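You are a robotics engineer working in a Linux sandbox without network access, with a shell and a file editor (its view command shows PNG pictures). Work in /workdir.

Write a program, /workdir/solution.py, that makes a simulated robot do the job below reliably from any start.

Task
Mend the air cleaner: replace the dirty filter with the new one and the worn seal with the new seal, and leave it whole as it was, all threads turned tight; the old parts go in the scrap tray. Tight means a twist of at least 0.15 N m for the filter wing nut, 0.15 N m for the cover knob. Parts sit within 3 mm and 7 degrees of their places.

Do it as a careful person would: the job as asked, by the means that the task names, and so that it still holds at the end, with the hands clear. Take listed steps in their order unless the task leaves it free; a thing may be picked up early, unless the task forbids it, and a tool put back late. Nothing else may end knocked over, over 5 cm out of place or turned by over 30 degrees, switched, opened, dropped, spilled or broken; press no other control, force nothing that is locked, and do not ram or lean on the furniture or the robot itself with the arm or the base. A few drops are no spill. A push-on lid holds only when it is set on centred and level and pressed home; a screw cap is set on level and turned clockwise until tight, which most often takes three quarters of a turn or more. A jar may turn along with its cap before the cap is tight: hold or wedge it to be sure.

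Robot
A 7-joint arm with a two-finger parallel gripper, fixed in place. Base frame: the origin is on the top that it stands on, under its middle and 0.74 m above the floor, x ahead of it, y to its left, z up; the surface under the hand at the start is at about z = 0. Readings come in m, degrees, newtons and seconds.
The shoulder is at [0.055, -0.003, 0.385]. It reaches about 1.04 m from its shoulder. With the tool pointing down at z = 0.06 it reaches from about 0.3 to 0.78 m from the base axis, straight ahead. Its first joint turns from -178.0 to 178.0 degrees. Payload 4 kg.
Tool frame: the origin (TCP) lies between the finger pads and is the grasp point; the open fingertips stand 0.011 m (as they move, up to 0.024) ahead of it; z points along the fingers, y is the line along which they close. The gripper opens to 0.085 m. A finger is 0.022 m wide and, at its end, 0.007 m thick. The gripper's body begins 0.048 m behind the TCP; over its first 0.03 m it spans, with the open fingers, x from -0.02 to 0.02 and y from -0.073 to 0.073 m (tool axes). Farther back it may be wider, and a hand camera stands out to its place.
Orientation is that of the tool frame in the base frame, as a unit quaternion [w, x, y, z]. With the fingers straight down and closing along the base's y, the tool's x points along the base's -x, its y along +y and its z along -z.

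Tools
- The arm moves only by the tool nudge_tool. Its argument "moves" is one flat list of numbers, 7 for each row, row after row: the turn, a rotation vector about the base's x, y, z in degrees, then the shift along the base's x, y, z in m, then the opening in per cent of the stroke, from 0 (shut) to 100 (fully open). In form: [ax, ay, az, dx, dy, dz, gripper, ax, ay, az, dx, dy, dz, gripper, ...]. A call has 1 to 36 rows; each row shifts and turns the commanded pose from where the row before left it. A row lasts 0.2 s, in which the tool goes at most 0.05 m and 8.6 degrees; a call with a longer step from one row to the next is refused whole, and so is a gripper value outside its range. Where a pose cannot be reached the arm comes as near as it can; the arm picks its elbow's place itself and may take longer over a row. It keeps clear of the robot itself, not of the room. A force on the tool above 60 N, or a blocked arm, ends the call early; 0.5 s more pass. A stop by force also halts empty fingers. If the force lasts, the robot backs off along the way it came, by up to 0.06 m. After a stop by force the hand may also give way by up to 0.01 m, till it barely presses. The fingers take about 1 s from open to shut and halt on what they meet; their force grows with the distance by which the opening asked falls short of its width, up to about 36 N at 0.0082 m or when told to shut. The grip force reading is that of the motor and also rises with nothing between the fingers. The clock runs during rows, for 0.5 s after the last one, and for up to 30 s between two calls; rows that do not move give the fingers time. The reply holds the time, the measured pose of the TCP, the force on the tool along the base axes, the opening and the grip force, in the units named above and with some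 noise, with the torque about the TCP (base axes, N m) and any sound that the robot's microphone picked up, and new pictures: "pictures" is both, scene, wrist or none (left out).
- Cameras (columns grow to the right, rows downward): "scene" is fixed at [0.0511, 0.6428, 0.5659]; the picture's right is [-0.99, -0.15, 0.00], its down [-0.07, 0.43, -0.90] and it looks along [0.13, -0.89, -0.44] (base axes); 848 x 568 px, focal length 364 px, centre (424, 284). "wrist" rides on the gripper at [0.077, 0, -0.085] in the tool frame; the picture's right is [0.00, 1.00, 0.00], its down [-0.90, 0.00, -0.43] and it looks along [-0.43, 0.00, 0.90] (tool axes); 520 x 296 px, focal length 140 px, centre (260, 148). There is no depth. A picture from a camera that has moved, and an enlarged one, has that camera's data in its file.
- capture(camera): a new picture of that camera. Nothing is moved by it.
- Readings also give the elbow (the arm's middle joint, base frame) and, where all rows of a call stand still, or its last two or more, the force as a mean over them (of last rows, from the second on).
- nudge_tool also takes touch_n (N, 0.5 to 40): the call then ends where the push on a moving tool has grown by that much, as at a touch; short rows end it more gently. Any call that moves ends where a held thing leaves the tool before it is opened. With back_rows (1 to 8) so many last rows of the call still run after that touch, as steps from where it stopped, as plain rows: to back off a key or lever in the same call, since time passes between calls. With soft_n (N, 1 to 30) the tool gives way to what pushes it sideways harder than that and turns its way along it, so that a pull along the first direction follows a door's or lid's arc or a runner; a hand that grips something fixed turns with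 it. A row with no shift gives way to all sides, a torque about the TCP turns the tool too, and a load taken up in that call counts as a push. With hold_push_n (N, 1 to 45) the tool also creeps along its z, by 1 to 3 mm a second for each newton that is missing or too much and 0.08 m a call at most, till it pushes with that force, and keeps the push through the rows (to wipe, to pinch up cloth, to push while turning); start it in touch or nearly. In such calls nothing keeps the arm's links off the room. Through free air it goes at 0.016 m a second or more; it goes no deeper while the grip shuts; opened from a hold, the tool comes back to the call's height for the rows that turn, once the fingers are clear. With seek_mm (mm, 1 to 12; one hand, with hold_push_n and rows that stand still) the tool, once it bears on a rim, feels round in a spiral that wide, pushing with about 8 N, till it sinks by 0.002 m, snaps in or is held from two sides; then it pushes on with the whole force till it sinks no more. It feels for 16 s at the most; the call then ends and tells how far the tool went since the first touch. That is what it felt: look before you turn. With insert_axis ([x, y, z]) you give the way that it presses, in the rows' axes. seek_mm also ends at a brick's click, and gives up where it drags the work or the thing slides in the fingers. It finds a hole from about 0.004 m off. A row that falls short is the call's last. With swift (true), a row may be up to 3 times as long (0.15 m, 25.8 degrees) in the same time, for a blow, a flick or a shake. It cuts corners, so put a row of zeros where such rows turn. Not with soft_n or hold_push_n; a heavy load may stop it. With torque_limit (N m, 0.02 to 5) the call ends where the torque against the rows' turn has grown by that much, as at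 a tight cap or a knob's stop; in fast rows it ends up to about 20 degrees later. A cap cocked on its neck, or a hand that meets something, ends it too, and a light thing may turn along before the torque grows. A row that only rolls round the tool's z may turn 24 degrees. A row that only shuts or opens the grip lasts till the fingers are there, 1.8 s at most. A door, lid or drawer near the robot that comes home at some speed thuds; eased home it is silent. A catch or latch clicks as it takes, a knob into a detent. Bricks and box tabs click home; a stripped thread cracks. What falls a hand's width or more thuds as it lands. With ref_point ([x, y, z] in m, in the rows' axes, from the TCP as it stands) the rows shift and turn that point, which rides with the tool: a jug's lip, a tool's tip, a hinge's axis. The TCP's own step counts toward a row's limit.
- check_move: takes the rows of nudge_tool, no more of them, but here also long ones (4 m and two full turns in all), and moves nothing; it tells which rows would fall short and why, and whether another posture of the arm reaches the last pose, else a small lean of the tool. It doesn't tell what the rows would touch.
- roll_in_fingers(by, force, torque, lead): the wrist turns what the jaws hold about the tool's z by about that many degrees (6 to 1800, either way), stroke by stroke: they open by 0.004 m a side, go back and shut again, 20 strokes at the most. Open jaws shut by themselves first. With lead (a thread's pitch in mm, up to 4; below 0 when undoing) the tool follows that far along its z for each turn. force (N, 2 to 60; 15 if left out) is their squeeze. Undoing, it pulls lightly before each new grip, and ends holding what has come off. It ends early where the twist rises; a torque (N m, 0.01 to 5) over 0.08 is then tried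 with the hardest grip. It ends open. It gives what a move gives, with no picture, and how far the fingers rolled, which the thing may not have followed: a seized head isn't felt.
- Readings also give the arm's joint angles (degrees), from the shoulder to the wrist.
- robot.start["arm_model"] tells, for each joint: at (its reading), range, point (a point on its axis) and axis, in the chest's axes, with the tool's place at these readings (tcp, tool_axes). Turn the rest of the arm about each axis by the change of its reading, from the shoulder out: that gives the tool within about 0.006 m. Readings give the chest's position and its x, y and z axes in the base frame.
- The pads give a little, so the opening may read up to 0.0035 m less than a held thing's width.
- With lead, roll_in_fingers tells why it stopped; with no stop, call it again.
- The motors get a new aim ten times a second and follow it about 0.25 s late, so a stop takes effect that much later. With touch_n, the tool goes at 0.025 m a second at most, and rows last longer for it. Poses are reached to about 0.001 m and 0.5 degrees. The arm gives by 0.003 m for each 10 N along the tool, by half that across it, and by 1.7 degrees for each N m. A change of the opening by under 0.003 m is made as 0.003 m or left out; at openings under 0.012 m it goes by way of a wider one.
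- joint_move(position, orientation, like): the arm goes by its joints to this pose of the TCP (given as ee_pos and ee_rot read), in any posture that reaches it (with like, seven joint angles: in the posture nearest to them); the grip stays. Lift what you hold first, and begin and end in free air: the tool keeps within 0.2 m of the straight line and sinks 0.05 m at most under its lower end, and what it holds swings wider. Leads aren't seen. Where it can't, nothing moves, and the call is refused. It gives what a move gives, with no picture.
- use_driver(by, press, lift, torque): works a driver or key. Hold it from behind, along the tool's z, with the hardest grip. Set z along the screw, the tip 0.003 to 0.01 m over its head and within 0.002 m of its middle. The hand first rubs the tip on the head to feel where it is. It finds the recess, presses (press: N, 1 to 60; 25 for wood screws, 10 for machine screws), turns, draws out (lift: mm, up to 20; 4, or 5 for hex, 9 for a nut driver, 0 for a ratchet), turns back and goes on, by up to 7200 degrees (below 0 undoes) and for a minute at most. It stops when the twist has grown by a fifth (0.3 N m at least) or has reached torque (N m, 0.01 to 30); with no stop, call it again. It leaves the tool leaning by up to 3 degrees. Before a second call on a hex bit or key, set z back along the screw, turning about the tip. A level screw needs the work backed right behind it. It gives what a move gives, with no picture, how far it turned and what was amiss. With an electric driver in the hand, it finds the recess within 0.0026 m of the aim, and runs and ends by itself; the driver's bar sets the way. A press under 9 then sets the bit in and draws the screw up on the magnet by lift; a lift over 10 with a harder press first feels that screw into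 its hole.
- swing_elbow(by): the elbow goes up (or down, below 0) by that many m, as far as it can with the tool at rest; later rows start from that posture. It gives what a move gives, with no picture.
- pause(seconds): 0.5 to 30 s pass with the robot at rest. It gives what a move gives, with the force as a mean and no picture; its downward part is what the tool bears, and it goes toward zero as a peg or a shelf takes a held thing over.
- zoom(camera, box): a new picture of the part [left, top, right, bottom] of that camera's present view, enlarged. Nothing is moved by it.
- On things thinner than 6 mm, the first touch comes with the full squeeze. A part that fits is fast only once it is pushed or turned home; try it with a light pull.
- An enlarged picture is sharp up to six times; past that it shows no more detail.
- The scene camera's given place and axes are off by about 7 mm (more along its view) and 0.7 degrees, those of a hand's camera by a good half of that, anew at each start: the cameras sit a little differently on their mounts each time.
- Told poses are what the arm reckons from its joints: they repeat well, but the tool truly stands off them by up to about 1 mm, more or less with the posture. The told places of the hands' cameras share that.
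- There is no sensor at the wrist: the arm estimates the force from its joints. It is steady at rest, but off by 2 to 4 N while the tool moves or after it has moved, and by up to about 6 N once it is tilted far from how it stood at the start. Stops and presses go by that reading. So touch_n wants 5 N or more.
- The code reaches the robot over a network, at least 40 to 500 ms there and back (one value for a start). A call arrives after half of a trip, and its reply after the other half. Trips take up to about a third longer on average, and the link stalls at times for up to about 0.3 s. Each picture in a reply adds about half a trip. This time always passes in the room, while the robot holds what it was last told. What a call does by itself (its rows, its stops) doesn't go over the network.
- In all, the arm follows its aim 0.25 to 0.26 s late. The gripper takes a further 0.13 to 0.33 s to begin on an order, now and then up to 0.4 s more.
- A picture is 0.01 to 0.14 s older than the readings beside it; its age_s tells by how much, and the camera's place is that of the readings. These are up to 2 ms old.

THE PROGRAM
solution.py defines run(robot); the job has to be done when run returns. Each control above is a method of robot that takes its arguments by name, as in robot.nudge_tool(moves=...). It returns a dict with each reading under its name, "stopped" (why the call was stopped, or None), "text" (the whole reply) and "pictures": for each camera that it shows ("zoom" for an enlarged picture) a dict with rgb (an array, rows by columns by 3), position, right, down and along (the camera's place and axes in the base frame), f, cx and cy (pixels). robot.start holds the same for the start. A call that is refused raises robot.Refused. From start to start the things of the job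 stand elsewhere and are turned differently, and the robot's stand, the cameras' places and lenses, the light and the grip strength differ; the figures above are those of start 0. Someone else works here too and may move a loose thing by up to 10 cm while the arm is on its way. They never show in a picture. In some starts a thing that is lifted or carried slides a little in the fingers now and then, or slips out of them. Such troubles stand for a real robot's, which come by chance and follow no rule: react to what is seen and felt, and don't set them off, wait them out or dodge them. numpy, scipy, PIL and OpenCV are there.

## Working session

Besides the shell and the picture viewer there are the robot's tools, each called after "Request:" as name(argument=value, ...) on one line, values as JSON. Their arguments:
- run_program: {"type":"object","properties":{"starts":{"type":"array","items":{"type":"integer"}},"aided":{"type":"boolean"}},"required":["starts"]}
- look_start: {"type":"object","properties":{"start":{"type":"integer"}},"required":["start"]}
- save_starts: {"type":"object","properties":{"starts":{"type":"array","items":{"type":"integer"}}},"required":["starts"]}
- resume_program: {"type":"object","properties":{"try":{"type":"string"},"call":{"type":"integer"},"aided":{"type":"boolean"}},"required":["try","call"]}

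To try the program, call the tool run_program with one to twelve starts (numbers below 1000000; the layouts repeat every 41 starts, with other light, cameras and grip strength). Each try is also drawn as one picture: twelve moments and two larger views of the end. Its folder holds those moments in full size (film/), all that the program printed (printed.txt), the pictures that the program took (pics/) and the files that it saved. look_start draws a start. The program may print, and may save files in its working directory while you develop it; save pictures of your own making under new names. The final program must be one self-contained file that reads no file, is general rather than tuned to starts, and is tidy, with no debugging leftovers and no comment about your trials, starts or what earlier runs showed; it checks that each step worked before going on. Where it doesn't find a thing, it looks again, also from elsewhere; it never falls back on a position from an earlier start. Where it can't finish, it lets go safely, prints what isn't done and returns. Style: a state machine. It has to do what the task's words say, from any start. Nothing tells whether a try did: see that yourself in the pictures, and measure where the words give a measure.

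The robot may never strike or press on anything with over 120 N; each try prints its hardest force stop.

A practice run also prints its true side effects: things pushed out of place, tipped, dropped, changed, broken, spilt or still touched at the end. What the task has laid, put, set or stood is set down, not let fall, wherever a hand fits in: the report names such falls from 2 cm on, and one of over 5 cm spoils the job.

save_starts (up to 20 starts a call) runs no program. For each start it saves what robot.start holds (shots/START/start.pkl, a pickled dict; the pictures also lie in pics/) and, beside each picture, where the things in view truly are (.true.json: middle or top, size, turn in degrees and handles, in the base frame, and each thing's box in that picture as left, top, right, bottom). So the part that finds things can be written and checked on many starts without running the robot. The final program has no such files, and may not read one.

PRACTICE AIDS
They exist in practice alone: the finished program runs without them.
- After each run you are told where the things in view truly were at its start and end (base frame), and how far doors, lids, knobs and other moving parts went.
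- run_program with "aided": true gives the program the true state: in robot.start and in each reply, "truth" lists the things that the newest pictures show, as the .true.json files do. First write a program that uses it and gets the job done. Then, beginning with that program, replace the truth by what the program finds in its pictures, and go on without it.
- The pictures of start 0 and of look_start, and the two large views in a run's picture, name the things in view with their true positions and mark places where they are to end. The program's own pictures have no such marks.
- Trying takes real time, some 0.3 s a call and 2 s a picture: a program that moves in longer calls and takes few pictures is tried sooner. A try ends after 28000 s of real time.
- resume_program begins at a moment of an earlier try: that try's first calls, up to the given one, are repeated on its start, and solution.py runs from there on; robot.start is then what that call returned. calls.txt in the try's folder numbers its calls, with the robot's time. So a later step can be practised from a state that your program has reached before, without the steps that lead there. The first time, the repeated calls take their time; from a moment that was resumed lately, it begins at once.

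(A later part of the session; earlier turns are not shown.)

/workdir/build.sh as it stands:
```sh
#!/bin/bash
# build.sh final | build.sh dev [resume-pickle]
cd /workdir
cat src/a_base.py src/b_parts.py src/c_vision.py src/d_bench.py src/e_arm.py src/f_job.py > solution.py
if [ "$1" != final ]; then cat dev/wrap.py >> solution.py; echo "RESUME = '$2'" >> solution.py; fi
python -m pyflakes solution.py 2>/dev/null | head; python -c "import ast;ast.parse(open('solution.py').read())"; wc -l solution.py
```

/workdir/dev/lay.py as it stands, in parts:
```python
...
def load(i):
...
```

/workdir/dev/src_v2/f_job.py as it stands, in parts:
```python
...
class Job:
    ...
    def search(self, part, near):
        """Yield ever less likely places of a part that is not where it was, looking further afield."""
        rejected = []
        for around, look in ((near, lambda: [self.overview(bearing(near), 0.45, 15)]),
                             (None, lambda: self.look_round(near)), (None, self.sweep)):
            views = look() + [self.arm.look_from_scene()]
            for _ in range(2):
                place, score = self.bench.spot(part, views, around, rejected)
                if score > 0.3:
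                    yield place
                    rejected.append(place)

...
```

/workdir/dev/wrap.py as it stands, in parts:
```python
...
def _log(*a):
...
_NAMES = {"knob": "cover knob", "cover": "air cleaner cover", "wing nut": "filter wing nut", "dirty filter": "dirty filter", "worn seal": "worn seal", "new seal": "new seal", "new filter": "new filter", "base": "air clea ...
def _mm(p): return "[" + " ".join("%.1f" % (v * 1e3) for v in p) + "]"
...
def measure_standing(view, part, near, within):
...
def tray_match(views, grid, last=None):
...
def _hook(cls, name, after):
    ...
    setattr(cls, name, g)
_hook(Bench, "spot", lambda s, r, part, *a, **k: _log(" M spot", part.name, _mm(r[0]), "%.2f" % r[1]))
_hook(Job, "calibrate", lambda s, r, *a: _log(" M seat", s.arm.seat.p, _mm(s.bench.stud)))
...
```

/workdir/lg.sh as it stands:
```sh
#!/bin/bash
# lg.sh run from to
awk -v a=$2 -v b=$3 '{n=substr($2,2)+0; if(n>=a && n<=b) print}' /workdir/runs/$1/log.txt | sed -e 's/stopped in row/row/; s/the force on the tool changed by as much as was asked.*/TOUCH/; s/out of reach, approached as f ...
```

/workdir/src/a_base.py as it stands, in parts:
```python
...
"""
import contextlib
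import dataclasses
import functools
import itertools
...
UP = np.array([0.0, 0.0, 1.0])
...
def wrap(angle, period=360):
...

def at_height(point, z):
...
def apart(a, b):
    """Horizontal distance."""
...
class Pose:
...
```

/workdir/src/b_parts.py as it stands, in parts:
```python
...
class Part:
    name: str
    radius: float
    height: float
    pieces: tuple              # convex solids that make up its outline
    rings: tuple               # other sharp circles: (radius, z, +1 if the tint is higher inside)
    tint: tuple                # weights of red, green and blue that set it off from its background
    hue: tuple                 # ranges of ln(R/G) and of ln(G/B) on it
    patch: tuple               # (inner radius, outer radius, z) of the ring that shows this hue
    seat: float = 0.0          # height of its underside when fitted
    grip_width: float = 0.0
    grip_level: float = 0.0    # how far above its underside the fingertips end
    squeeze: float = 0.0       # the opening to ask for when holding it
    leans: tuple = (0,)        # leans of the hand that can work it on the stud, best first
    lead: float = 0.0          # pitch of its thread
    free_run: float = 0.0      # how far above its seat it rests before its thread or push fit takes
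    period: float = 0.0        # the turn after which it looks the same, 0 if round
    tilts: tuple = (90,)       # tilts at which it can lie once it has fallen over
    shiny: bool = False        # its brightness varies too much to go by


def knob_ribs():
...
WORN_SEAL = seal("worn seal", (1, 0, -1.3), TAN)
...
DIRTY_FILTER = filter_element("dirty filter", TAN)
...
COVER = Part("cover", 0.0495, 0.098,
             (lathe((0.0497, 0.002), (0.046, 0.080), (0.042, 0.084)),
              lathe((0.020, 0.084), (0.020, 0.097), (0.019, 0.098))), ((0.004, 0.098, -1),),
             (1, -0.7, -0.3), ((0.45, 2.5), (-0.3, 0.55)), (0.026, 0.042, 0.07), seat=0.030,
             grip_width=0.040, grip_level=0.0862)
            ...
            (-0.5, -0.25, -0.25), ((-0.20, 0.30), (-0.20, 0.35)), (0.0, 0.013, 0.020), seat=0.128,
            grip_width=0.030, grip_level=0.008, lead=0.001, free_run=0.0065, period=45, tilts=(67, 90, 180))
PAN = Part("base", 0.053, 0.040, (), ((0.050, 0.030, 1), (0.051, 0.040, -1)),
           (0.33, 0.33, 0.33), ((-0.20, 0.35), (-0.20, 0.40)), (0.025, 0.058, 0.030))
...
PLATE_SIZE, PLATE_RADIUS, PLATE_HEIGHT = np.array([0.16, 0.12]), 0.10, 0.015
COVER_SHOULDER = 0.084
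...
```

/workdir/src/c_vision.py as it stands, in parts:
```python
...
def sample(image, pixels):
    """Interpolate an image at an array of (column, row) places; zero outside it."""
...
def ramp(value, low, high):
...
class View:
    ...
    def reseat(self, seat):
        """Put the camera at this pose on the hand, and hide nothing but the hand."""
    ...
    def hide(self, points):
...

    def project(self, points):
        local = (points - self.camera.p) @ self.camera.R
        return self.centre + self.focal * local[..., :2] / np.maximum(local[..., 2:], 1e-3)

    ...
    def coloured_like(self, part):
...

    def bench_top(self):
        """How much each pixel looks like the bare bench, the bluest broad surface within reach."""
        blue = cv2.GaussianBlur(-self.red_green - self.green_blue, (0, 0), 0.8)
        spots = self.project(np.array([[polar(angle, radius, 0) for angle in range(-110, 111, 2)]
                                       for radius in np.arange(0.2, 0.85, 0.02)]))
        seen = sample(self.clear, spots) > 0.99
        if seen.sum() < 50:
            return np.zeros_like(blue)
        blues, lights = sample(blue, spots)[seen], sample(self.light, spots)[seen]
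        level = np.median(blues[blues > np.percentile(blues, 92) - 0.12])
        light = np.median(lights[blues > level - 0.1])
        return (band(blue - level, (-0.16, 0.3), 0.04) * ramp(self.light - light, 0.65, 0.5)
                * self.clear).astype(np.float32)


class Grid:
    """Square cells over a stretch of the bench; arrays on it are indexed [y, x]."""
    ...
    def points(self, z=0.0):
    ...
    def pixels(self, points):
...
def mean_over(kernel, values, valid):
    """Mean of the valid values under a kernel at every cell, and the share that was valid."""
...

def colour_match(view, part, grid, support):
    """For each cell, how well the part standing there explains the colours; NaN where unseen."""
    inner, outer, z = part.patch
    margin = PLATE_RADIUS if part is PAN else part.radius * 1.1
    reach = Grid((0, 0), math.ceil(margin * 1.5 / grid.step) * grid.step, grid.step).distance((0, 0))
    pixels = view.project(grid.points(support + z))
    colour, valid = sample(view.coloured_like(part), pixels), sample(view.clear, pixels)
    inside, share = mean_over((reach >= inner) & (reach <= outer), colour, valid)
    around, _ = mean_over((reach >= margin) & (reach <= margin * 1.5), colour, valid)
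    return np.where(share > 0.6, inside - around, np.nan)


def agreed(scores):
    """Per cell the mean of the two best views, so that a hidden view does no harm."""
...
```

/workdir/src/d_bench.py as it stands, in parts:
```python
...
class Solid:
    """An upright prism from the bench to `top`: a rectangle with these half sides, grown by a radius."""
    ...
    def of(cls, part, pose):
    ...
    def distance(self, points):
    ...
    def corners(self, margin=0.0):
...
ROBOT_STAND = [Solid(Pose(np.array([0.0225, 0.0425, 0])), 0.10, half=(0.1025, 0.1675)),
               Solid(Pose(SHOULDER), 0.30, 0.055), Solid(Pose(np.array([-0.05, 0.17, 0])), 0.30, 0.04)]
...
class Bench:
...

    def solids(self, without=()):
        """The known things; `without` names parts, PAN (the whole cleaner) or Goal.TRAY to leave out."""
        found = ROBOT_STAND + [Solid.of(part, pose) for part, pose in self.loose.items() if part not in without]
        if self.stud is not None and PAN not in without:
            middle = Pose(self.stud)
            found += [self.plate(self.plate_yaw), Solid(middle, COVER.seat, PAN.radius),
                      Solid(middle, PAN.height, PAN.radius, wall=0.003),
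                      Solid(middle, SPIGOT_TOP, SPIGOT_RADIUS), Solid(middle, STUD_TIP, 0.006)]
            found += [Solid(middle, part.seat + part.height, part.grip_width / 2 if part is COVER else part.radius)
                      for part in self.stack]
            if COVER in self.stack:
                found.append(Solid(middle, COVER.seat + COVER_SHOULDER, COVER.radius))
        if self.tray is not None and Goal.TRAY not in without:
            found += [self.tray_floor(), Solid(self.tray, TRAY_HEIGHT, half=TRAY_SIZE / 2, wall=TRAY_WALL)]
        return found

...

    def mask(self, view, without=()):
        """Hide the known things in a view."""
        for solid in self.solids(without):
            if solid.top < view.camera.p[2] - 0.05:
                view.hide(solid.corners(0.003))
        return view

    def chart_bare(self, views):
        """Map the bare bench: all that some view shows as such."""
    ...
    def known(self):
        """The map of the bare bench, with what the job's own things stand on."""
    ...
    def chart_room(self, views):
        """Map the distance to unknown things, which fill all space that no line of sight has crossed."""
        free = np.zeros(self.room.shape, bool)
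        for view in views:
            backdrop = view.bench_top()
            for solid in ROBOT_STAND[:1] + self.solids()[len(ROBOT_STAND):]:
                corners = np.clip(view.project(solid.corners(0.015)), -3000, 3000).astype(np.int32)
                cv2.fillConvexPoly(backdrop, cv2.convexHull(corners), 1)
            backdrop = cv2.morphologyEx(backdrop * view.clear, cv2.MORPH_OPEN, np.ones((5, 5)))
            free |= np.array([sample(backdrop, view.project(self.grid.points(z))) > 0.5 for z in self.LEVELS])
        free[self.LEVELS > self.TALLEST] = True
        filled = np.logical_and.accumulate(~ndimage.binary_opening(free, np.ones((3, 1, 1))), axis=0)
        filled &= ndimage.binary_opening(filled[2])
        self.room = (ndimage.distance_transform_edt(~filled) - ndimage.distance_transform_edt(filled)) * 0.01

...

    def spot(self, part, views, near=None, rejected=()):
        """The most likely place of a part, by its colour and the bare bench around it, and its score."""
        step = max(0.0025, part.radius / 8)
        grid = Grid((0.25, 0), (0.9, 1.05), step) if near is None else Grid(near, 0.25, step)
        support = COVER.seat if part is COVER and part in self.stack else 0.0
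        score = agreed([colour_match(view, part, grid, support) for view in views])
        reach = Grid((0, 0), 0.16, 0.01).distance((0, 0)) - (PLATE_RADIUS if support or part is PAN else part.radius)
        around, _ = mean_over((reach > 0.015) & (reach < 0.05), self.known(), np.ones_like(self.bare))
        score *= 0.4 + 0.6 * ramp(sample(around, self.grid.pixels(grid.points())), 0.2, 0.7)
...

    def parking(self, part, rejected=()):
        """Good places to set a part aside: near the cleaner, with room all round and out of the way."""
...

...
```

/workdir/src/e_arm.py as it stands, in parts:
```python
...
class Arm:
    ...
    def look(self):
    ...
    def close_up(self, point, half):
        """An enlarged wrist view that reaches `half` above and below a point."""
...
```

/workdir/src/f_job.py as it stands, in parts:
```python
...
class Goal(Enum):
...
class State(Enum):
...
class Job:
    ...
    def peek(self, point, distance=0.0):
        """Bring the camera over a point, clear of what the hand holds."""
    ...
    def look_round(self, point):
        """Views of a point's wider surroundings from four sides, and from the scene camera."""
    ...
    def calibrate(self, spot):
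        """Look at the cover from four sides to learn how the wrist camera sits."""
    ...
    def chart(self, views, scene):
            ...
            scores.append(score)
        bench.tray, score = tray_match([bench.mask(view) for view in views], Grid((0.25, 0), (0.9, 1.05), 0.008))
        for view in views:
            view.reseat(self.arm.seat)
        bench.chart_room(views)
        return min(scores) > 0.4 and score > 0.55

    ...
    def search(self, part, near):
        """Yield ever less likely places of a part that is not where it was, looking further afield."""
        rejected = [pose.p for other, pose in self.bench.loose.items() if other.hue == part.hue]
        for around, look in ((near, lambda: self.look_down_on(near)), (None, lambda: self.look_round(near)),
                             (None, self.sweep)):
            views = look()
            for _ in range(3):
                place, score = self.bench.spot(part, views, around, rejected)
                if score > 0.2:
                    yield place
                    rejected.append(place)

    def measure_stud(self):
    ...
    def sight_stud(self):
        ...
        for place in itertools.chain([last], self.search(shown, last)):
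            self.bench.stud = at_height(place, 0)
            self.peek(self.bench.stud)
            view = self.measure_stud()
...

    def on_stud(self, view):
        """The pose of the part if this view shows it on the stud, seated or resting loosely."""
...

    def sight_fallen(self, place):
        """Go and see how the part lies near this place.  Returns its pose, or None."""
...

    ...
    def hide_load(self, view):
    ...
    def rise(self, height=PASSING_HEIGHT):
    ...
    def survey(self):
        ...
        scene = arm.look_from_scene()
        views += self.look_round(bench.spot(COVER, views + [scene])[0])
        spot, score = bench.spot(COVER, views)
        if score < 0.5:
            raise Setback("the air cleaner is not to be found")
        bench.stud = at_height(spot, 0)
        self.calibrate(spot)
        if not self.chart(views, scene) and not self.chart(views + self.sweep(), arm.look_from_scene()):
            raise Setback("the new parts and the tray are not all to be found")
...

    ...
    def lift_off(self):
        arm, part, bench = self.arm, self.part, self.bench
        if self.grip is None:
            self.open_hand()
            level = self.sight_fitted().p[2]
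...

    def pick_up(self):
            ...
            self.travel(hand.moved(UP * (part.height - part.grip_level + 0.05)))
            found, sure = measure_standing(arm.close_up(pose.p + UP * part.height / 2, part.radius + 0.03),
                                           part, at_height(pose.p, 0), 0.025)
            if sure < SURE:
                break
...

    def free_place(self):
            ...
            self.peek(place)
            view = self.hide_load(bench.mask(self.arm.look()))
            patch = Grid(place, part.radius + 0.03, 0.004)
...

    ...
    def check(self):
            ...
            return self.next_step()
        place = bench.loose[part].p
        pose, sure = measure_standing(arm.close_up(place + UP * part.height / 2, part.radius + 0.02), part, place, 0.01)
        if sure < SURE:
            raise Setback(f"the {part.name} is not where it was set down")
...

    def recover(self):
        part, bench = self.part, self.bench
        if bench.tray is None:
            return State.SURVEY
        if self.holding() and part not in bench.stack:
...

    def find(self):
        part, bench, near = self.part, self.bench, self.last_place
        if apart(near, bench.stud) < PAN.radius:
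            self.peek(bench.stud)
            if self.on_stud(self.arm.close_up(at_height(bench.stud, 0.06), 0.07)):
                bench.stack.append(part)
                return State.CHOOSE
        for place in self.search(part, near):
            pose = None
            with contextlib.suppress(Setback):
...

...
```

```bash
cd /workdir && ls runs/039_start2/pics | grep -E "^(34|35|36)" | head -30; ./lg.sh 039_start2 366 374; ./lg.sh 039_start15 361 372
```

```text
341_zoom.json
341_zoom.png
346_zoom.json
346_zoom.png
351_zoom.json
351_zoom.png
356_zoom.json
356_zoom.png
361_zoom.json
361_zoom.png
 682.5 #367 n 10 [457.2 -136.3 420.4] yaw -18.7 lean 15.2 F [0.1, -1.3, 3.1] T -0.08 w 58.7 ff 0 j 1 0 59 0 
 682.5 #368 M spot wing nut [415.0 -455.0 0.0] 0.98
 682.5 #369 P [382.9 -406.2 184.3] rel -1 lean 0 cost 0.00
 686.3 #370 n 12 [383.0 -407.3 186.7] yaw -51.8 lean -0.4 F [-0.5, -0.7, 2.1] T 0.02 w 58.7 ff 0 j 12 -10 51 8 
 687.5 #371 n 3 [382.9 -407.0 184.7] yaw -51.7 lean -0.3 F [-0.6, -0.2, 2.2] T 0.02 w 58.7 ff 0 j 12 -10 50 8 
 688.7 #372 n 3 [383.3 -405.8 184.1] yaw -52.3 lean 0.2 F [-1.0, -0.4, 2.5] T -0.02 w 58.7 ff 0 j 12 -10 49 8 
 688.7 #373 M fallen wing nut mid [415.2 -455.4 8.5] tilt 0 sure 0.75 levels [0.0] TRUE [-0.2 0.4 0.5] tilt 0
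 688.7 #373 STATE choose wing nut cpu 22
 688.7 #373 STATE pick_up wing nut cpu 22
 690.5 #374 n 1 [383.3 -405.8 184.0] yaw -52.2 lean 0.2 F [-0.9, -0.4, 2.3] T -0.02 w 54.0 ff 0 j 12 -10 49 8 
 715.9 #361 n 10 [580.1 40.3 185.2] yaw 5.6 lean 0.0 F [1.4, 1.2, 0.3] T 0.12 w 58.8 ff 0 j -18 15 51 -11 
 715.9 #361 STATE choose wing nut cpu 18
 715.9 #361 STATE find wing nut cpu 18
 715.9 #362 P [507.3 36.4 320.0] rel -0 lean 0 cost 0.00
 717.9 #363 n 6 [507.3 36.5 320.2] yaw 4.6 lean -0.0 F [-0.7, 0.3, -0.4] T 0.15 w 58.8 ff 0 j -21 10 64 -9 
 717.9 #364 M spot wing nut [469.8 212.9 0.0] 0.77
 717.9 #365 P [404.6 180.9 184.3] rel -0 lean 0 cost 0.00
 720.7 #366 n 8 [404.7 181.0 184.2] yaw 27.5 lean 0.0 F [0.7, 0.3, 2.1] T 0.04 w 58.8 ff 0 j -24 21 37 -20 
 720.7 #367 M fallen wing nut mid [450.8 193.6 42.1] tilt 34 sure 0.00 levels [30.0 88.0] TRUE [99.2 -228.6 -33.1] tilt 0
 720.7 #367 M spot wing nut [439.8 192.9 0.0] 0.71
 720.7 #368 P [374.3 161.5 184.3] rel -0 lean 0 cost 0.00
 723.8 #369 n 3 [374.7 161.7 184.6] yaw 27.0 lean 0.1 F [0.5, 0.3, 0.1] T -0.02 w 58.8 ff 0 j -24 21 33 -21 
 723.8 #370 M fallen wing nut mid [420.3 215.0 34.7] tilt 4 sure 0.00 levels [30.0 88.0] TRUE [129.7 -250.0 -25.7] tilt 0
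 723.8 #370 M spot wing nut [544.8 -42.1 0.0] 0.26
 723.8 #371 P [486.3 0.8 184.3] rel -35 lean 0 cost 0.04
 728.6 #372 n 11 [486.7 0.9 184.4] yaw -34.8 lean -0.3 F [0.9, -0.2, 0.3] T -0.13 w 58.8 ff 0 j -7 6 39 -40 
```

```bash
cd /workdir && python - <<'EOF'
import json,glob
for run in ("039_start2","039_start15"):
    for f in sorted(glob.glob(f"runs/{run}/pics/*_zoom.json")):
        d=json.load(open(f))
        p=d.get("position") or d.get("camera",{}).get("position")
        if p and p[2]>0.39: print(f,p)
EOF
cat runs/039_start2/pics/346_zoom.json | head -c 600
```

```text
runs/039_start2/pics/395_zoom.json [0.4063, -0.3918, 0.404]
runs/039_start15/pics/320_zoom.json [0.1664, 0.225, 0.4017]
runs/039_start15/pics/412_zoom.json [0.5839, 0.0433, 0.4016]
{"position": [0.6155, -0.4776, 0.2019], "right": [-0.6503, -0.7596, -0.0026], "down": [-0.6872, 0.5869, 0.4281], "along": [-0.3237, 0.2802, -0.9037], "f": 459.0, "cx": 273.2, "cy": 180.9, "age_s": 0.029}
```

```bash
cd /workdir && python tile.py view/a.jpg 2 700 runs/039_start2/pics/395_zoom.png runs/039_start15/pics/412_zoom.png runs/039_start15/m0270_*.jpg runs/039_start2/m0373_*.jpg
```

```text
(no output)
```

View /workdir/view/a.jpg

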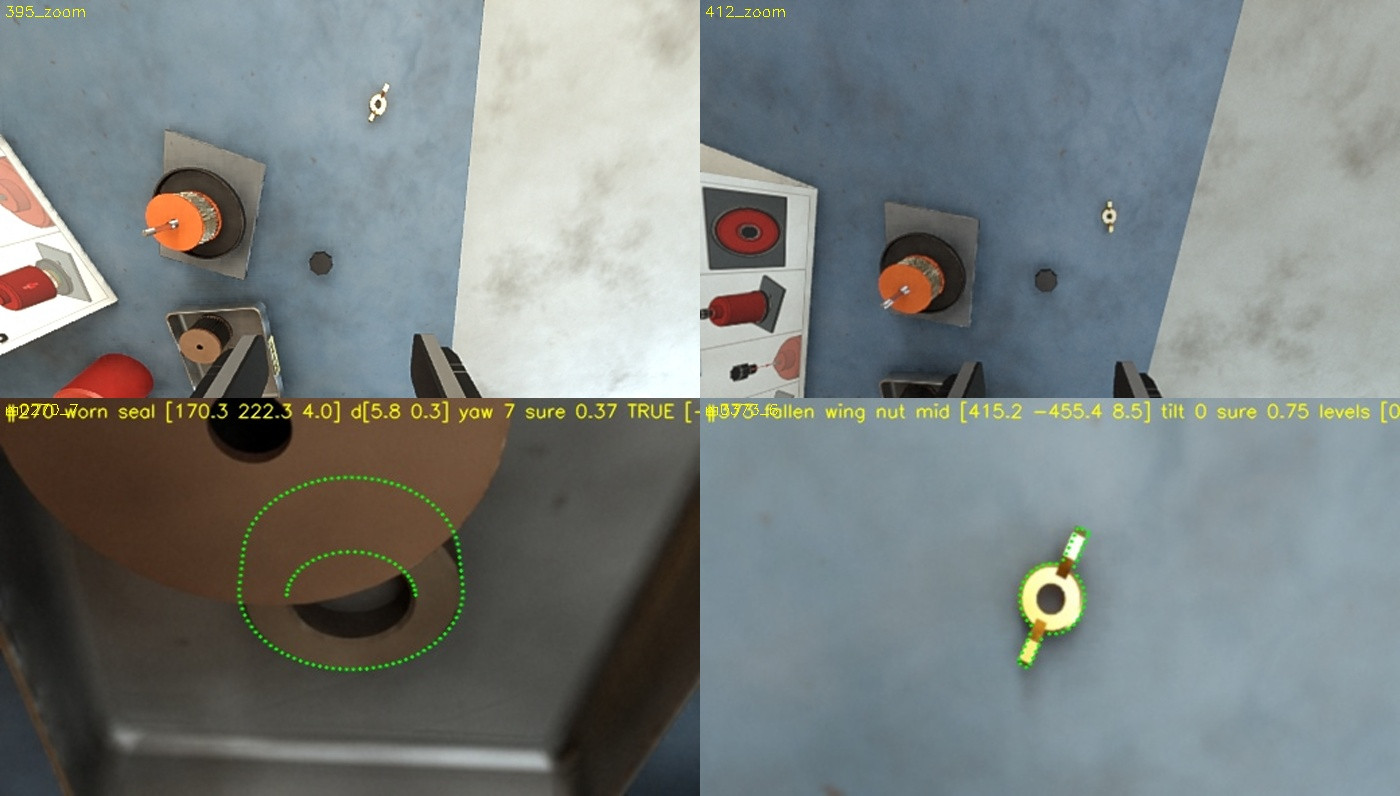

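```bash
cd /workdir && cat > dev/ed.py <<'EOF'
def sub(path, old, new, count=1):
    s = open(path).read()
    assert s.count(old) >= 1, (path, old)
    assert count != 1 or s.count(old) == 1, (path, old, s.count(old))
    open(path, "w").write(s.replace(old, new))
A, P, V, B, R, J = ("/workdir/src/%s.py" % n for n in ("a_base", "b_parts", "c_vision", "d_bench", "e_arm", "f_job"))
EOF
python - <<'EOF'
import sys; sys.path.insert(0, "dev")
from ed import *
sub(V, '''def colour_match(view, part, grid, support):
    """For each cell, how well the part standing there explains the colours; NaN where unseen."""
''', '''def contrast(view, likeness, part, grid, support):
    """For each cell, how much more alike the pixels on a part there are than those around; NaN where unseen."""
''')
sub(V, "    colour, valid = sample(view.coloured_like(part), pixels), sample(view.clear, pixels)", "    colour, valid = sample(likeness, pixels), sample(view.clear, pixels)")
sub(V, '''    def bench_top(self):''', '''    def looks_like(self, part):
        """Like coloured_like, but stricter on a dark part and allowing for the glare on a shiny one."""
        level = self.light - np.median(self.light)
        glare = ramp(self.rgb[..., :2].min(-1), 215, 240) * part.shiny
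        return np.maximum(self.coloured_like(part) * (ramp(level, -0.3, -0.6) if part.dark else 1), glare)

    def bench_top(self):''')
sub(P, "    shiny: bool = False        # its brightness varies too much to go by\n", "    shiny: bool = False        # its brightness varies too much to go by\n    dark: bool = False\n")
sub(P, "period=45, tilts=(67, 90, 180))", "period=45,\n            tilts=(67, 90, 180), dark=True)")
sub(B, '''    def solids(self, without=()):
        """The known things; `without` names parts, PAN (the whole cleaner) or Goal.TRAY to leave out."""
        found = ROBOT_STAND + [Solid.of(part, pose) for part, pose in self.loose.items() if part not in without]
''', '''    def parts(self, without=()):
        """The parts whose places are known; `without` names some, or PAN for all on the stud, to leave out."""
        found = [Solid.of(part, pose) for part, pose in self.loose.items() if part not in without]
        for part in self.stack if self.stud is not None and PAN not in without else ():
            found.append(Solid(Pose(self.stud), part.seat + part.height, part.radius))
            if part is COVER:
                found[-1:] = [Solid(Pose(self.stud), part.seat + COVER_SHOULDER, part.radius),
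                              Solid(Pose(self.stud), part.seat + part.height, part.grip_width / 2)]
        return found

    def solids(self, without=()):
        """All known things; `without` names parts, PAN (the whole cleaner) or Goal.TRAY to leave out."""
        found = ROBOT_STAND + self.parts(without)
''')
sub(B, '''            found += [Solid(middle, part.seat + part.height, part.grip_width / 2 if part is COVER else part.radius)
                      for part in self.stack]
            if COVER in self.stack:
                found.append(Solid(middle, COVER.seat + COVER_SHOULDER, COVER.radius))
''', '')
sub(B, '''    def mask(self, view, without=()):
        """Hide the known things in a view."""
        for solid in self.solids(without):
            if solid.top < view.camera.p[2] - 0.05:
                view.hide(solid.corners(0.003))
        return view

''', '')
sub(V, '''    def project(self, points):''', '''    def without(self, solids):
        """This view with these things hidden."""
        view = copy.copy(self)
        view.clear = self.clear.copy()
        for solid in solids:
            if solid.top < self.camera.p[2] - 0.02:
                view.hide(solid.corners(0.002))
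        return view

    def project(self, points):''')
sub(A, "import contextlib\n", "import contextlib\nimport copy\n")
s = open(B).read(); a, b = s.index("    def spot(self"), s.index("    def parking(")
s = s[:a] + '''    def likelihood(self, part, views, near=None):
        """A grid, and how likely the part is on each cell: by its colour and the bare bench around it."""
        step = max(0.0025, part.radius / 8)
        grid = Grid((0.25, 0), (0.9, 1.05), step) if near is None else Grid(near, 0.25, step)
        cells, whole_cleaner = self.grid.pixels(grid.points()), part is PAN or part in self.stack
        support = part.seat if whole_cleaner else 0.0
        others = self.parts((part, PAN) if whole_cleaner else (part,))
        score = agreed([contrast(view.without(others), view.looks_like(part), part, grid, support) for view in views])
        reach = Grid((0, 0), 0.16, 0.01).distance((0, 0)) - (PLATE_RADIUS if whole_cleaner else part.radius)
        around, _ = mean_over((reach > 0.015) & (reach < 0.05), self.known(), np.ones_like(self.bare))
        score *= 0.4 + 0.6 * ramp(sample(around, cells), 0.2, 0.7)
        if self.tray is not None and not whole_cleaner:
            strays = [contrast(view.without(self.solids((part,))), 1 - view.bench_top(), part, grid, 0) for view in views]
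            score += np.maximum(agreed(strays), 0) * sample(self.bare, cells)
        return grid, score

    def spot(self, part, views):
        """The most likely place of a part, and its score."""
        grid, score = self.likelihood(part, views)
        return grid.best(score)

''' + s[b:]
open(B, "w").write(s)
sub(J, '''        rejected = [pose.p for other, pose in self.bench.loose.items() if other.hue == part.hue]
''', '''        rejected = []
''')
sub(J, '''            views = look()
            for _ in range(3):
                place, score = self.bench.spot(part, views, around, rejected)
                if score > 0.2:
                    yield place
                    rejected.append(place)
''', '''            grid, score = self.bench.likelihood(part, look(), around)
            for _ in range(3):
                for place in rejected:
                    score[grid.distance(place) < min(part.radius + 0.015, 0.04)] = -1
                place, best = grid.best(score)
                if best > 0.25:
                    yield place
                    rejected.append(place)
''')
sub(J, '''        bench.tray, score = tray_match([bench.mask(view) for view in views], Grid((0.25, 0), (0.9, 1.05), 0.008))
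        for view in views:
            view.reseat(self.arm.seat)
''', '''        bench.tray, score = tray_match([view.without(bench.solids()) for view in views],
                                       Grid((0.25, 0), (0.9, 1.05), 0.008))
''')
sub(J, '''            for view in views:
                self.hide_load(bench.mask(view, (Goal.TRAY, DIRTY_FILTER, WORN_SEAL)))
''', '''            views = [self.hide_load(view.without(bench.solids((Goal.TRAY, DIRTY_FILTER, WORN_SEAL)))) for view in views]
''')
sub(J, "self.hide_load(bench.mask(self.arm.look()))", "self.hide_load(self.arm.look().without(bench.solids()))")
sub(J, '''            found, sure = measure_standing(arm.close_up(pose.p + UP * part.height / 2, part.radius + 0.03),
                                           part, at_height(pose.p, 0), 0.025)
''', '''            found, sure = self.measure_loose(at_height(pose.p, 0))
''')
sub(J, '''        place = bench.loose[part].p
        pose, sure = measure_standing(arm.close_up(place + UP * part.height / 2, part.radius + 0.02), part, place, 0.01)
''', '''        pose, sure = self.measure_loose(bench.loose[part].p)
''')
sub(J, '''        arm, part, bench = self.arm, self.part, self.bench
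        if self.goal is Goal.STUD:
            self.rise()''', '''        part, bench = self.part, self.bench
        if self.goal is Goal.STUD:
            self.rise()''')
sub(J, '''    def sight_fallen(self, place):''', '''    def measure_loose(self, place):
        """Measure the part that stands near this place, from where the hand is."""
        part = self.part
        view = self.arm.close_up(place + UP * part.height / 2, part.radius + 0.03)
        return measure_standing(view.without(self.bench.parts((part,))), part, place, 0.025)

    def sight_fallen(self, place):''')
sub(J, "        self.calibrate(spot)\n", "        self.calibrate(at_height(spot, COVER.seat))\n")
sub(J, "        views += self.look_round(bench.spot(COVER, views + [scene])[0])\n        spot, score = bench.spot(COVER, views)\n", "        views += self.look_round(bench.spot(COVER, views + [scene])[0])\n        spot, score = bench.spot(COVER, views)\n")
sub(J, "        bench.stud = at_height(spot, 0)\n        self.calibrate", "        bench.stud = spot\n        self.calibrate")
sub(J, "            self.bench.stud = at_height(place, 0)\n            self.peek(self.bench.stud)", "            self.bench.stud = place\n            self.peek(place)")
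sub(J, '''        if apart(near, bench.stud) < PAN.radius:
            self.peek(bench.stud)
            if self.on_stud(self.arm.close_up(at_height(bench.stud, 0.06), 0.07)):
                bench.stack.append(part)
                return State.CHOOSE
        for place in self.search(part, near):
''', '''        places = self.search(part, near)
        if apart(near, bench.stud) < PAN.radius:
            self.peek(bench.stud)
            if self.on_stud(self.arm.close_up(at_height(bench.stud, 0.06), 0.07)):
                bench.stack.append(part)
                return State.CHOOSE
            places = itertools.chain([bench.stud], places)
        for place in places:
''')
s = open("dev/wrap.py").read()
s = s.replace('''_hook(Bench, "spot", lambda s, r, part, *a, **k: _log(" M spot", part.name, _mm(r[0]), "%.2f" % r[1]))''',
 '''def _likely(s, r, part, views, *a):
    grid, sc = r; sc = sc.copy(); out = []
    for _ in range(3):
        p, b = grid.best(sc); out.append("%s %.2f" % (_mm(p[:2]), b)); sc[grid.distance(p) < min(part.radius + 0.015, 0.04)] = -1
    t = _S["truth"].get(_NAMES[part.name], {})
    _log(" M spot", part.name, *out, "TRUE", t.get("centre"))
    if s.tray is not None: cv2.imwrite("s%04d.jpg" % _S["n"], views[0].rgb[..., ::-1])
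_hook(Bench, "likelihood", _likely)''')
open("dev/wrap.py", "w").write(s)
EOF
./build.sh dev; ls runs/039_start2/state*; grep -n "COVER in self.stack\|colour_match\|\.mask(" src/*.py
```

```text
1937 solution.py
runs/039_start2/state_104.pkl
runs/039_start2/state_131.pkl
runs/039_start2/state_208.pkl
runs/039_start2/state_235.pkl
runs/039_start2/state_267.pkl
runs/039_start2/state_29.pkl
runs/039_start2/state_292.pkl
runs/039_start2/state_297.pkl
runs/039_start2/state_321.pkl
runs/039_start2/state_334.pkl
runs/039_start2/state_345.pkl
runs/039_start2/state_373.pkl
runs/039_start2/state_400.pkl
runs/039_start2/state_462.pkl
runs/039_start2/state_489.pkl
runs/039_start2/state_501.pkl
runs/039_start2/state_528.pkl
runs/039_start2/state_613.pkl
```

Request:
run_program(starts=[0,3,6,8,14,25,31,36], aided=true)

```text
start 0: the program ran to its end; ended at 1244 s after 607 calls; force stops 0; side effects: none; picture: runs/040_start0/film.png
truly, at the start (base frame, m): air cleaner base middle [0.548, -0.338, 0.069], turned -85.0 degrees; new seal middle [0.861, -0.509, 0.005], turned -123.0 degrees; new filter middle [0.816, -0.404, 0.024], turned -158.0 degrees; air cleaner cover middle [0.548, -0.338, 0.079], turned -85.0 degrees; cover knob middle [0.548, -0.338, 0.139], turned -85.0 degrees; scrap tray top [0.396, -0.085, 0.004], turned -45.0 degrees; scrap tray middle [0.396, -0.085, 0.015], turned -45.0 degrees
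truly, at the end (base frame, m): air cleaner base middle [0.547, -0.338, 0.069], turned -85.0 degrees; air cleaner cover middle [0.548, -0.339, 0.079], turned -85.0 degrees; cover knob middle [0.547, -0.338, 0.139], turned 57.0 degrees; dirty filter middle [0.363, -0.051, 0.028], turned -60.0 degrees; worn seal middle [0.412, -0.104, 0.009], turned 39.0 degrees; scrap tray middle [0.396, -0.085, 0.015], turned -45.0 degrees; air cleaner leaflet middle [0.776, -0.094, 0.133], turned -52.0 degrees
[ WARN:0@829.218] global loadsave.cpp:1063 imwrite_ Unsupported depth image for selected encoder is fallbacked to CV_8U.
t577 #270 pick_up new seal - no pose of the hand reaches the place
t598 #287 pick_up new seal - no pose of the hand reaches the place
t608 #299 pick_up new seal - no pose of the hand reaches the place
The air cleaner is mended.

start 3: the program ran to its end; ended at 1229 s after 570 calls; force stops 0; side effects: none; picture: runs/040_start3/film.png
truly, at the start (base frame, m): air cleaner base middle [0.133, 0.45, 0.069], turned 68.0 degrees; new seal middle [0.262, 0.546, 0.005], turned 151.0 degrees; new filter middle [0.367, 0.345, 0.024], turned -76.0 degrees; air cleaner cover middle [0.133, 0.45, 0.079], turned 68.0 degrees; cover knob middle [0.133, 0.45, 0.139], turned 68.0 degrees; scrap tray top [0.014, 0.255, 0.004], turned 45.0 degrees; scrap tray middle [0.014, 0.255, 0.015], turned 45.0 degrees; air cleaner leaflet middle [0.062, 0.709, 0.133], turned 35.0 degrees; oil bottle middle [-0.534, 0.272, 0.109], turned 33.0 degrees
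truly, at the end (base frame, m): air cleaner base middle [0.133, 0.45, 0.069], turned 68.0 degrees; air cleaner cover middle [0.133, 0.449, 0.079], turned 78.0 degrees; cover knob middle [0.133, 0.45, 0.139], turned -140.0 degrees; dirty filter middle [0.034, 0.301, 0.028], turned 66.0 degrees; worn seal middle [0.0, 0.243, 0.009], turned 91.0 degrees; scrap tray middle [0.014, 0.255, 0.015], turned 45.0 degrees; air cleaner leaflet middle [0.062, 0.709, 0.133], turned 35.0 degrees
t259 #122 lift_off cover - stopped in row 5: the held thing left the tool; the commanded pose is 
The air cleaner is mended.

start 6: the program ran to its end; ended at 1617 s after 897 calls; force stops 0; side effects: none; picture: runs/040_start6/film.png
truly, at the start (base frame, m): air cleaner base middle [0.464, -0.322, 0.069], turned -28.0 degrees; new seal middle [0.86, -0.451, 0.005], turned -123.0 degrees; new filter middle [0.639, -0.482, 0.024], turned -158.0 degrees; air cleaner cover middle [0.464, -0.322, 0.079], turned -28.0 degrees; cover knob middle [0.464, -0.322, 0.139], turned -28.0 degrees; scrap tray top [0.325, -0.085, 0.004], turned -45.0 degrees
truly, at the end (base frame, m): air cleaner base middle [0.464, -0.322, 0.069], turned -28.0 degrees; new filter middle [0.464, -0.323, 0.064], turned -156.0 degrees; air cleaner cover middle [0.24, -0.3, 0.049], turned -48.0 degrees; filter wing nut middle [0.29, -0.43, 0.009], turned -46.0 degrees; cover knob middle [0.391, -0.461, 0.012], turned 15.0 degrees; dirty filter middle [0.34, -0.134, 0.028], turned 1.0 degrees; worn seal middle [0.293, -0.053, 0.009], turned -31.0 degrees; scrap tray top [0.325, -0.085, 0.004], turned -45.0 degrees
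[ WARN:0@1003.012] global loadsave.cpp:1063 imwrite_ Unsupported depth image for selected encoder is fallbacked to CV_8U.
t715 #361 fit wing nut - out of reach, approached as far as the arm can
t728 #369 fit wing nut - out of reach, approached as far as the arm can
t740 #376 fit wing nut - out of reach, approached as far as the arm can
t887 #463 fit wing nut - out of reach, approached as far as the arm can
... 22 setbacks
Not done: the wing nut is not fitted.
Stopped by: out of reach, approached as far as the arm can

start 8: the program ran to its end; ended at 1623 s after 847 calls; force stops 0; side effects: none; picture: runs/040_start8/film.png
truly, at the start (base frame, m): air cleaner base middle [0.238, 0.59, 0.069], turned -81.0 degrees; new seal middle [0.287, 0.262, 0.005], turned -171.0 degrees; new filter middle [0.101, 0.433, 0.024], turned -140.0 degrees; air cleaner cover middle [0.238, 0.59, 0.079], turned -81.0 degrees; cover knob middle [0.238, 0.59, 0.139], turned -81.0 degrees; scrap tray top [0.516, 0.629, 0.004], turned -135.0 degrees; air cleaner leaflet middle [0.484, 0.207, 0.133], turned -134.0 degrees
truly, at the end (base frame, m): air cleaner base middle [0.234, 0.587, 0.069], turned -81.0 degrees; new filter middle [0.234, 0.587, 0.064], turned -153.0 degrees; air cleaner cover middle [0.36, 0.401, 0.049], turned -100.0 degrees; filter wing nut middle [0.207, 0.362, 0.009], turned 11.0 degrees; cover knob middle [0.08, 0.57, 0.012], turned -30.0 degrees; dirty filter middle [0.474, 0.614, 0.028], turned -98.0 degrees; worn seal middle [0.536, 0.649, 0.009], turned -116.0 degrees; scrap tray top [0.516, 0.629, 0.004], turned -135.0 degrees; air cleaner leaflet middle [0.484, 0.207, 0.133], turned -134.0 degrees
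[ WARN:0@1191.674] global loadsave.cpp:1063 imwrite_ Unsupported depth image for selected encoder is fallbacked to CV_8U.
solution.py:236: RuntimeWarning: Mean of empty slice.
  return Pose(np.array([-pad[pad[:, 2] + level <= high, 0].mean(), 0, level]), axes)
  ret = ret.dtype.type(ret / rcount)
t731 #373 fit wing nut - the thread of the wing nut does not take
t765 #387 fit wing nut - the wing nut does not go on
t801 #404 fit wing nut - the wing nut does not go on
t932 #478 fit wing nut - the wing nut does not go on
... 10 setbacks
Not done: the wing nut is not set aside.
Stopped by: stopped in row 8: the held thing left the tool; the commanded pose is now the measured one

start 14: the program ran to its end; ended at 1139 s after 547 calls; force stops 0; side effects: none; picture: runs/040_start14/film.png
truly, at the start (base frame, m): air cleaner base middle [0.208, 0.575, 0.069], turned -73.0 degrees; new seal middle [0.18, 0.264, 0.005], turned 163.0 degrees; new filter middle [0.321, 0.394, 0.024], turned -129.0 degrees; air cleaner cover middle [0.208, 0.575, 0.079], turned -73.0 degrees; cover knob middle [0.208, 0.575, 0.139], turned -73.0 degrees; scrap tray top [0.22, 0.81, 0.004], turned -90.0 degrees; air cleaner leaflet middle [0.571, 0.59, 0.133], turned -95.0 degrees
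truly, at the end (base frame, m): air cleaner base middle [0.206, 0.574, 0.069], turned -73.0 degrees; air cleaner cover middle [0.205, 0.574, 0.079], turned -71.0 degrees; cover knob middle [0.206, 0.574, 0.139], turned -108.0 degrees; dirty filter middle [0.22, 0.772, 0.028], turned -70.0 degrees; worn seal middle [0.221, 0.839, 0.009], turned -69.0 degrees; scrap tray top [0.22, 0.811, 0.004], turned -90.0 degrees; scrap tray middle [0.22, 0.811, 0.015], turned -90.0 degrees
t953 #472 fit knob - the thread of the knob does not take
The air cleaner is mended.

start 25: the program ran to its end; ended at 1279 s after 587 calls; force stops 0; side effects: none; picture: runs/040_start25/film.png
truly, at the start (base frame, m): air cleaner base middle [0.163, 0.548, 0.069], turned -87.0 degrees; new seal middle [0.194, 0.193, 0.005], turned -7.0 degrees; new filter middle [0.297, 0.427, 0.024], turned -178.0 degrees; air cleaner cover middle [0.163, 0.548, 0.079], turned -87.0 degrees; cover knob middle [0.163, 0.548, 0.139], turned -87.0 degrees; scrap tray top [0.22, 0.81, 0.004], turned -90.0 degrees
truly, at the end (base frame, m): air cleaner base middle [0.163, 0.547, 0.069], turned -89.0 degrees; air cleaner cover middle [0.163, 0.548, 0.079], turned -92.0 degrees; cover knob middle [0.163, 0.547, 0.139], turned 41.0 degrees; dirty filter middle [0.222, 0.771, 0.028], turned -88.0 degrees; air cleaner leaflet middle [0.456, 0.599, 0.133], turned -94.0 degrees
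[ WARN:0@744.113] global loadsave.cpp:1063 imwrite_ Unsupported depth image for selected encoder is fallbacked to CV_8U.
t3 #2 survey knob - stopped in row 4: the arm was blocked (arm near the robot's body); the
t6 #5 survey knob - stopped in row 3: the arm was blocked (arm near the robot's body); the
t8 #8 survey knob - stopped in row 3: the arm was blocked (arm near the robot's body); the
t12 #12 survey knob - stopped in row 1: the arm was blocked (arm near the robot's body); the
... 6 setbacks
The air cleaner is mended.

start 31: the program ran to its end; ended at 1381 s after 631 calls; force stops 0; side effects: none; picture: runs/040_start31/film.png
truly, at the start (base frame, m): air cleaner base middle [0.109, 0.602, 0.069], turned -178.0 degrees; new seal middle [0.167, 0.252, 0.005], turned 44.0 degrees; new filter middle [0.301, 0.367, 0.024], turned -130.0 degrees; air cleaner cover middle [0.109, 0.602, 0.079], turned -178.0 degrees; cover knob middle [0.109, 0.602, 0.139], turned -178.0 degrees; scrap tray top [0.22, 0.81, 0.004], turned -90.0 degrees
truly, at the end (base frame, m): air cleaner base middle [0.109, 0.6, 0.069], turned -178.0 degrees; air cleaner cover middle [0.109, 0.601, 0.079], turned -178.0 degrees; cover knob middle [0.109, 0.6, 0.139], turned -59.0 degrees; dirty filter middle [0.221, 0.771, 0.028], turned -180.0 degrees; worn seal middle [0.223, 0.84, 0.009], turned 177.0 degrees; scrap tray top [0.219, 0.81, 0.004], turned -90.0 degrees; scrap tray middle [0.219, 0.81, 0.015], turned -90.0 degrees
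[ WARN:0@949.223] global loadsave.cpp:1063 imwrite_ Unsupported depth image for selected encoder is fallbacked to CV_8U.
t599 #265 set_down worn seal - out of reach, approached as far as the arm can
t617 #281 set_down worn seal - no pose of the hand reaches the place
t664 #305 pick_up new seal - the new seal is not where it was
The air cleaner is mended.

start 36: the program ran to its end; ended at 1597 s after 1043 calls; force stops 2, the hardest at 69 N; side effects: ac base is still touched; picture: runs/040_start36/film.png
truly, at the start (base frame, m): air cleaner base middle [0.407, -0.005, 0.069], turned -93.0 degrees; new seal middle [0.181, 0.11, 0.005], turned 82.0 degrees; new filter middle [0.031, -0.257, 0.024], turned -75.0 degrees; air cleaner cover middle [0.407, -0.005, 0.079], turned -93.0 degrees; cover knob middle [0.407, -0.005, 0.139], turned -93.0 degrees; scrap tray top [0.516, 0.205, 0.004], turned -135.0 degrees; scrap tray middle [0.516, 0.205, 0.015], turned -135.0 degrees
truly, at the end (base frame, m): air cleaner base middle [-0.048, -0.091, 0.168], turned 49.0 degrees; new filter middle [-0.049, -0.091, 0.164], turned 157.0 degrees; air cleaner cover middle [0.29, 0.25, 0.049], turned -45.0 degrees; filter wing nut middle [-0.048, -0.091, 0.203], turned 44.0 degrees; cover knob middle [0.332, -0.192, 0.012], turned -66.0 degrees; dirty filter middle [0.548, 0.236, 0.028], turned -82.0 degrees; worn seal middle [0.5, 0.187, 0.009], turned -36.0 degrees; scrap tray top [0.516, 0.205, 0.004], turned -135.0 degrees
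[ WARN:0@695.698] global loadsave.cpp:1063 imwrite_ Unsupported depth image for selected encoder is fallbacked to CV_8U.
t39 #27 survey knob - the cover does not look as it should
t507 #263 check wing nut - the wing nut is not where it was set down
t634 #342 pick_up new seal - the new seal is not where it was
t667 #364 pick_up new seal - the new seal is not where it was
... 21 setbacks
Not done: the wing nut is not fitted.
Stopped by: no pose of the hand reaches the place
```

```bash
cd /workdir; grep -E "SETBACK|truth|STATE (rescue|lay)|fallen" runs/040_start36/log.txt | cut -c1-165 | head -48
```

```text
  39.4 #27 SETBACK survey Setback the cover does not look as it should
  39.4 #28    truth [0.407, -0.005, 0.139] 0 [0.128, 0.151] stud [0.4143 0.0266 0.    ]
 507.1 #263 SETBACK check Setback the wing nut is not where it was set down
 507.1 #264    truth [0.622, 0.08, 0.009] 0 [0.0, 0.017] stud [ 0.4075 -0.0053  0.    ]
 519.2 #274  M fallen wing nut mid [623.1 80.2 8.5] tilt 0 sure 0.83 levels [0.0] TRUE [-1.1 -0.2 0.5] tilt 0
 634.1 #342 SETBACK pick_up Setback the new seal is not where it was
 634.1 #343    truth [0.181, 0.11, 0.005] 0 [0.0, 0.01] stud [ 0.4079 -0.0051  0.    ]
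 649.2 #354  M fallen new seal mid [181.9 110.6 5.0] tilt 0 sure 0.66 levels [0.0] TRUE [-0.9 -0.6 0.0] tilt 0
 667.1 #364 SETBACK pick_up Setback the new seal is not where it was
 667.1 #365    truth [0.181, 0.11, 0.005] 0 [0.0, 0.01] stud [ 0.4079 -0.0051  0.    ]
 682.7 #376  M fallen new seal mid [182.1 110.4 5.0] tilt 0 sure 0.61 levels [0.0] TRUE [-1.1 -0.4 0.0] tilt 0
 699.5 #385 SETBACK pick_up Setback the new seal is not where it was
 699.5 #386    truth [0.181, 0.11, 0.005] 0 [0.0, 0.01] stud [ 0.4079 -0.0051  0.    ]
 714.9 #397  M fallen new seal mid [182.0 110.4 5.0] tilt 0 sure 0.63 levels [0.0] TRUE [-1.0 -0.4 0.0] tilt 0
 716.2 #398 STATE rescue new seal cpu 21
 742.4 #410 STATE lay_aside new seal cpu 21
 751.6 #414 SETBACK lay_aside Setback stopped in row 12: the held thing left the tool; the commanded pose is now the measured one
 751.6 #415    truth [0.377, -0.175, 0.179] 30 [0.161, 0.198] stud [ 0.4079 -0.0051  0.    ]
 751.6 #415 STATE lay_aside new seal cpu 22
 783.8 #434  M fallen new seal mid [370.2 -308.5 5.0] tilt 0 sure 0.72 levels [0.0] TRUE [-0.2 0.5 0.0] tilt 0
 857.0 #477 SETBACK pick_up Setback the new filter is not where it was
 857.0 #478    truth [0.031, -0.257, 0.024] 0 [0.0, 0.048] stud [ 0.4077 -0.0049  0.    ]
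 889.4 #510  M fallen new filter mid [31.0 -258.4 23.8] tilt 3 sure 0.00 levels [0.0] TRUE [-0.0 1.4 0.2] tilt 0
 895.9 #515  M fallen new filter mid [467.3 -307.7 259.6] tilt 77 sure 0.00 levels [0.0] TRUE [-436.3 50.7 -235.6] tilt 0
 911.0 #523  M fallen new filter mid [1011.5 233.9 24.0] tilt 0 sure 0.00 levels [0.0] TRUE [-980.5 -490.9 0.0] tilt 0
 920.2 #524 SETBACK find Setback out of reach, approached as far as the arm can
 920.2 #525    truth [0.031, -0.257, 0.024] 0 [0.0, 0.048] stud [ 0.4077 -0.0049  0.    ]
 960.1 #559  M fallen new filter mid [31.0 -257.5 24.0] tilt 0 sure 0.94 levels [0.0] TRUE [-0.0 0.5 0.0] tilt 0
 995.7 #581 SETBACK fit Setback the new filter does not sit in the fingers
 995.7 #582    truth [0.406, -0.005, 0.189] 1 [0.164, 0.213] stud [ 0.4074 -0.005   0.    ]
 995.7 #582 STATE lay_aside new filter cpu 30
1035.1 #605  M fallen new filter mid [360.1 -308.8 24.0] tilt 0 sure 0.98 levels [0.0] TRUE [-0.1 -0.2 0.0] tilt 0
1036.8 #606 STATE rescue new filter cpu 31
1055.6 #616 STATE lay_aside new filter cpu 32
1088.8 #638  M fallen new filter mid [359.5 -310.0 24.0] tilt 0 sure 0.99 levels [0.0] TRUE [-0.5 0.0 0.0] tilt 0
1095.5 #644 SETBACK pick_up Setback the new filter is not where it was
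1095.5 #645    truth [0.359, -0.31, 0.024] 0 [0.0, 0.048] stud [ 0.4074 -0.005   0.    ]
1106.3 #654  M fallen new filter mid [359.7 -310.1 24.0] tilt 0 sure 0.96 levels [0.0] TRUE [-0.7 0.1 0.0] tilt 0
1189.9 #705 SETBACK pick_up Setback the wing nut is not where it was
1189.9 #706    truth [0.622, 0.08, 0.009] 0 [0.0, 0.017] stud [ 0.4076 -0.0051  0.    ]
1206.1 #717  M fallen wing nut mid [622.6 80.3 8.5] tilt 0 sure 0.77 levels [0.0] TRUE [-0.6 -0.3 0.5] tilt 0
1217.3 #725 SETBACK pick_up Setback the wing nut is not where it was
1217.3 #726    truth [0.622, 0.08, 0.009] 0 [0.0, 0.017] stud [ 0.4076 -0.0051  0.    ]
1230.5 #735  M fallen wing nut mid [622.6 80.4 8.5] tilt 0 sure 0.70 levels [0.0] TRUE [-0.6 -0.4 0.5] tilt 0
1239.8 #742 SETBACK pick_up Setback the wing nut is not where it was
1239.8 #743    truth [0.622, 0.08, 0.009] 0 [0.0, 0.017] stud [ 0.4076 -0.0051  0.    ]
1253.5 #752  M fallen wing nut mid [622.4 80.8 8.5] tilt 0 sure 0.77 levels [0.0] TRUE [-0.4 -0.8 0.5] tilt 0
1255.4 #753 STATE rescue wing nut cpu 38
```

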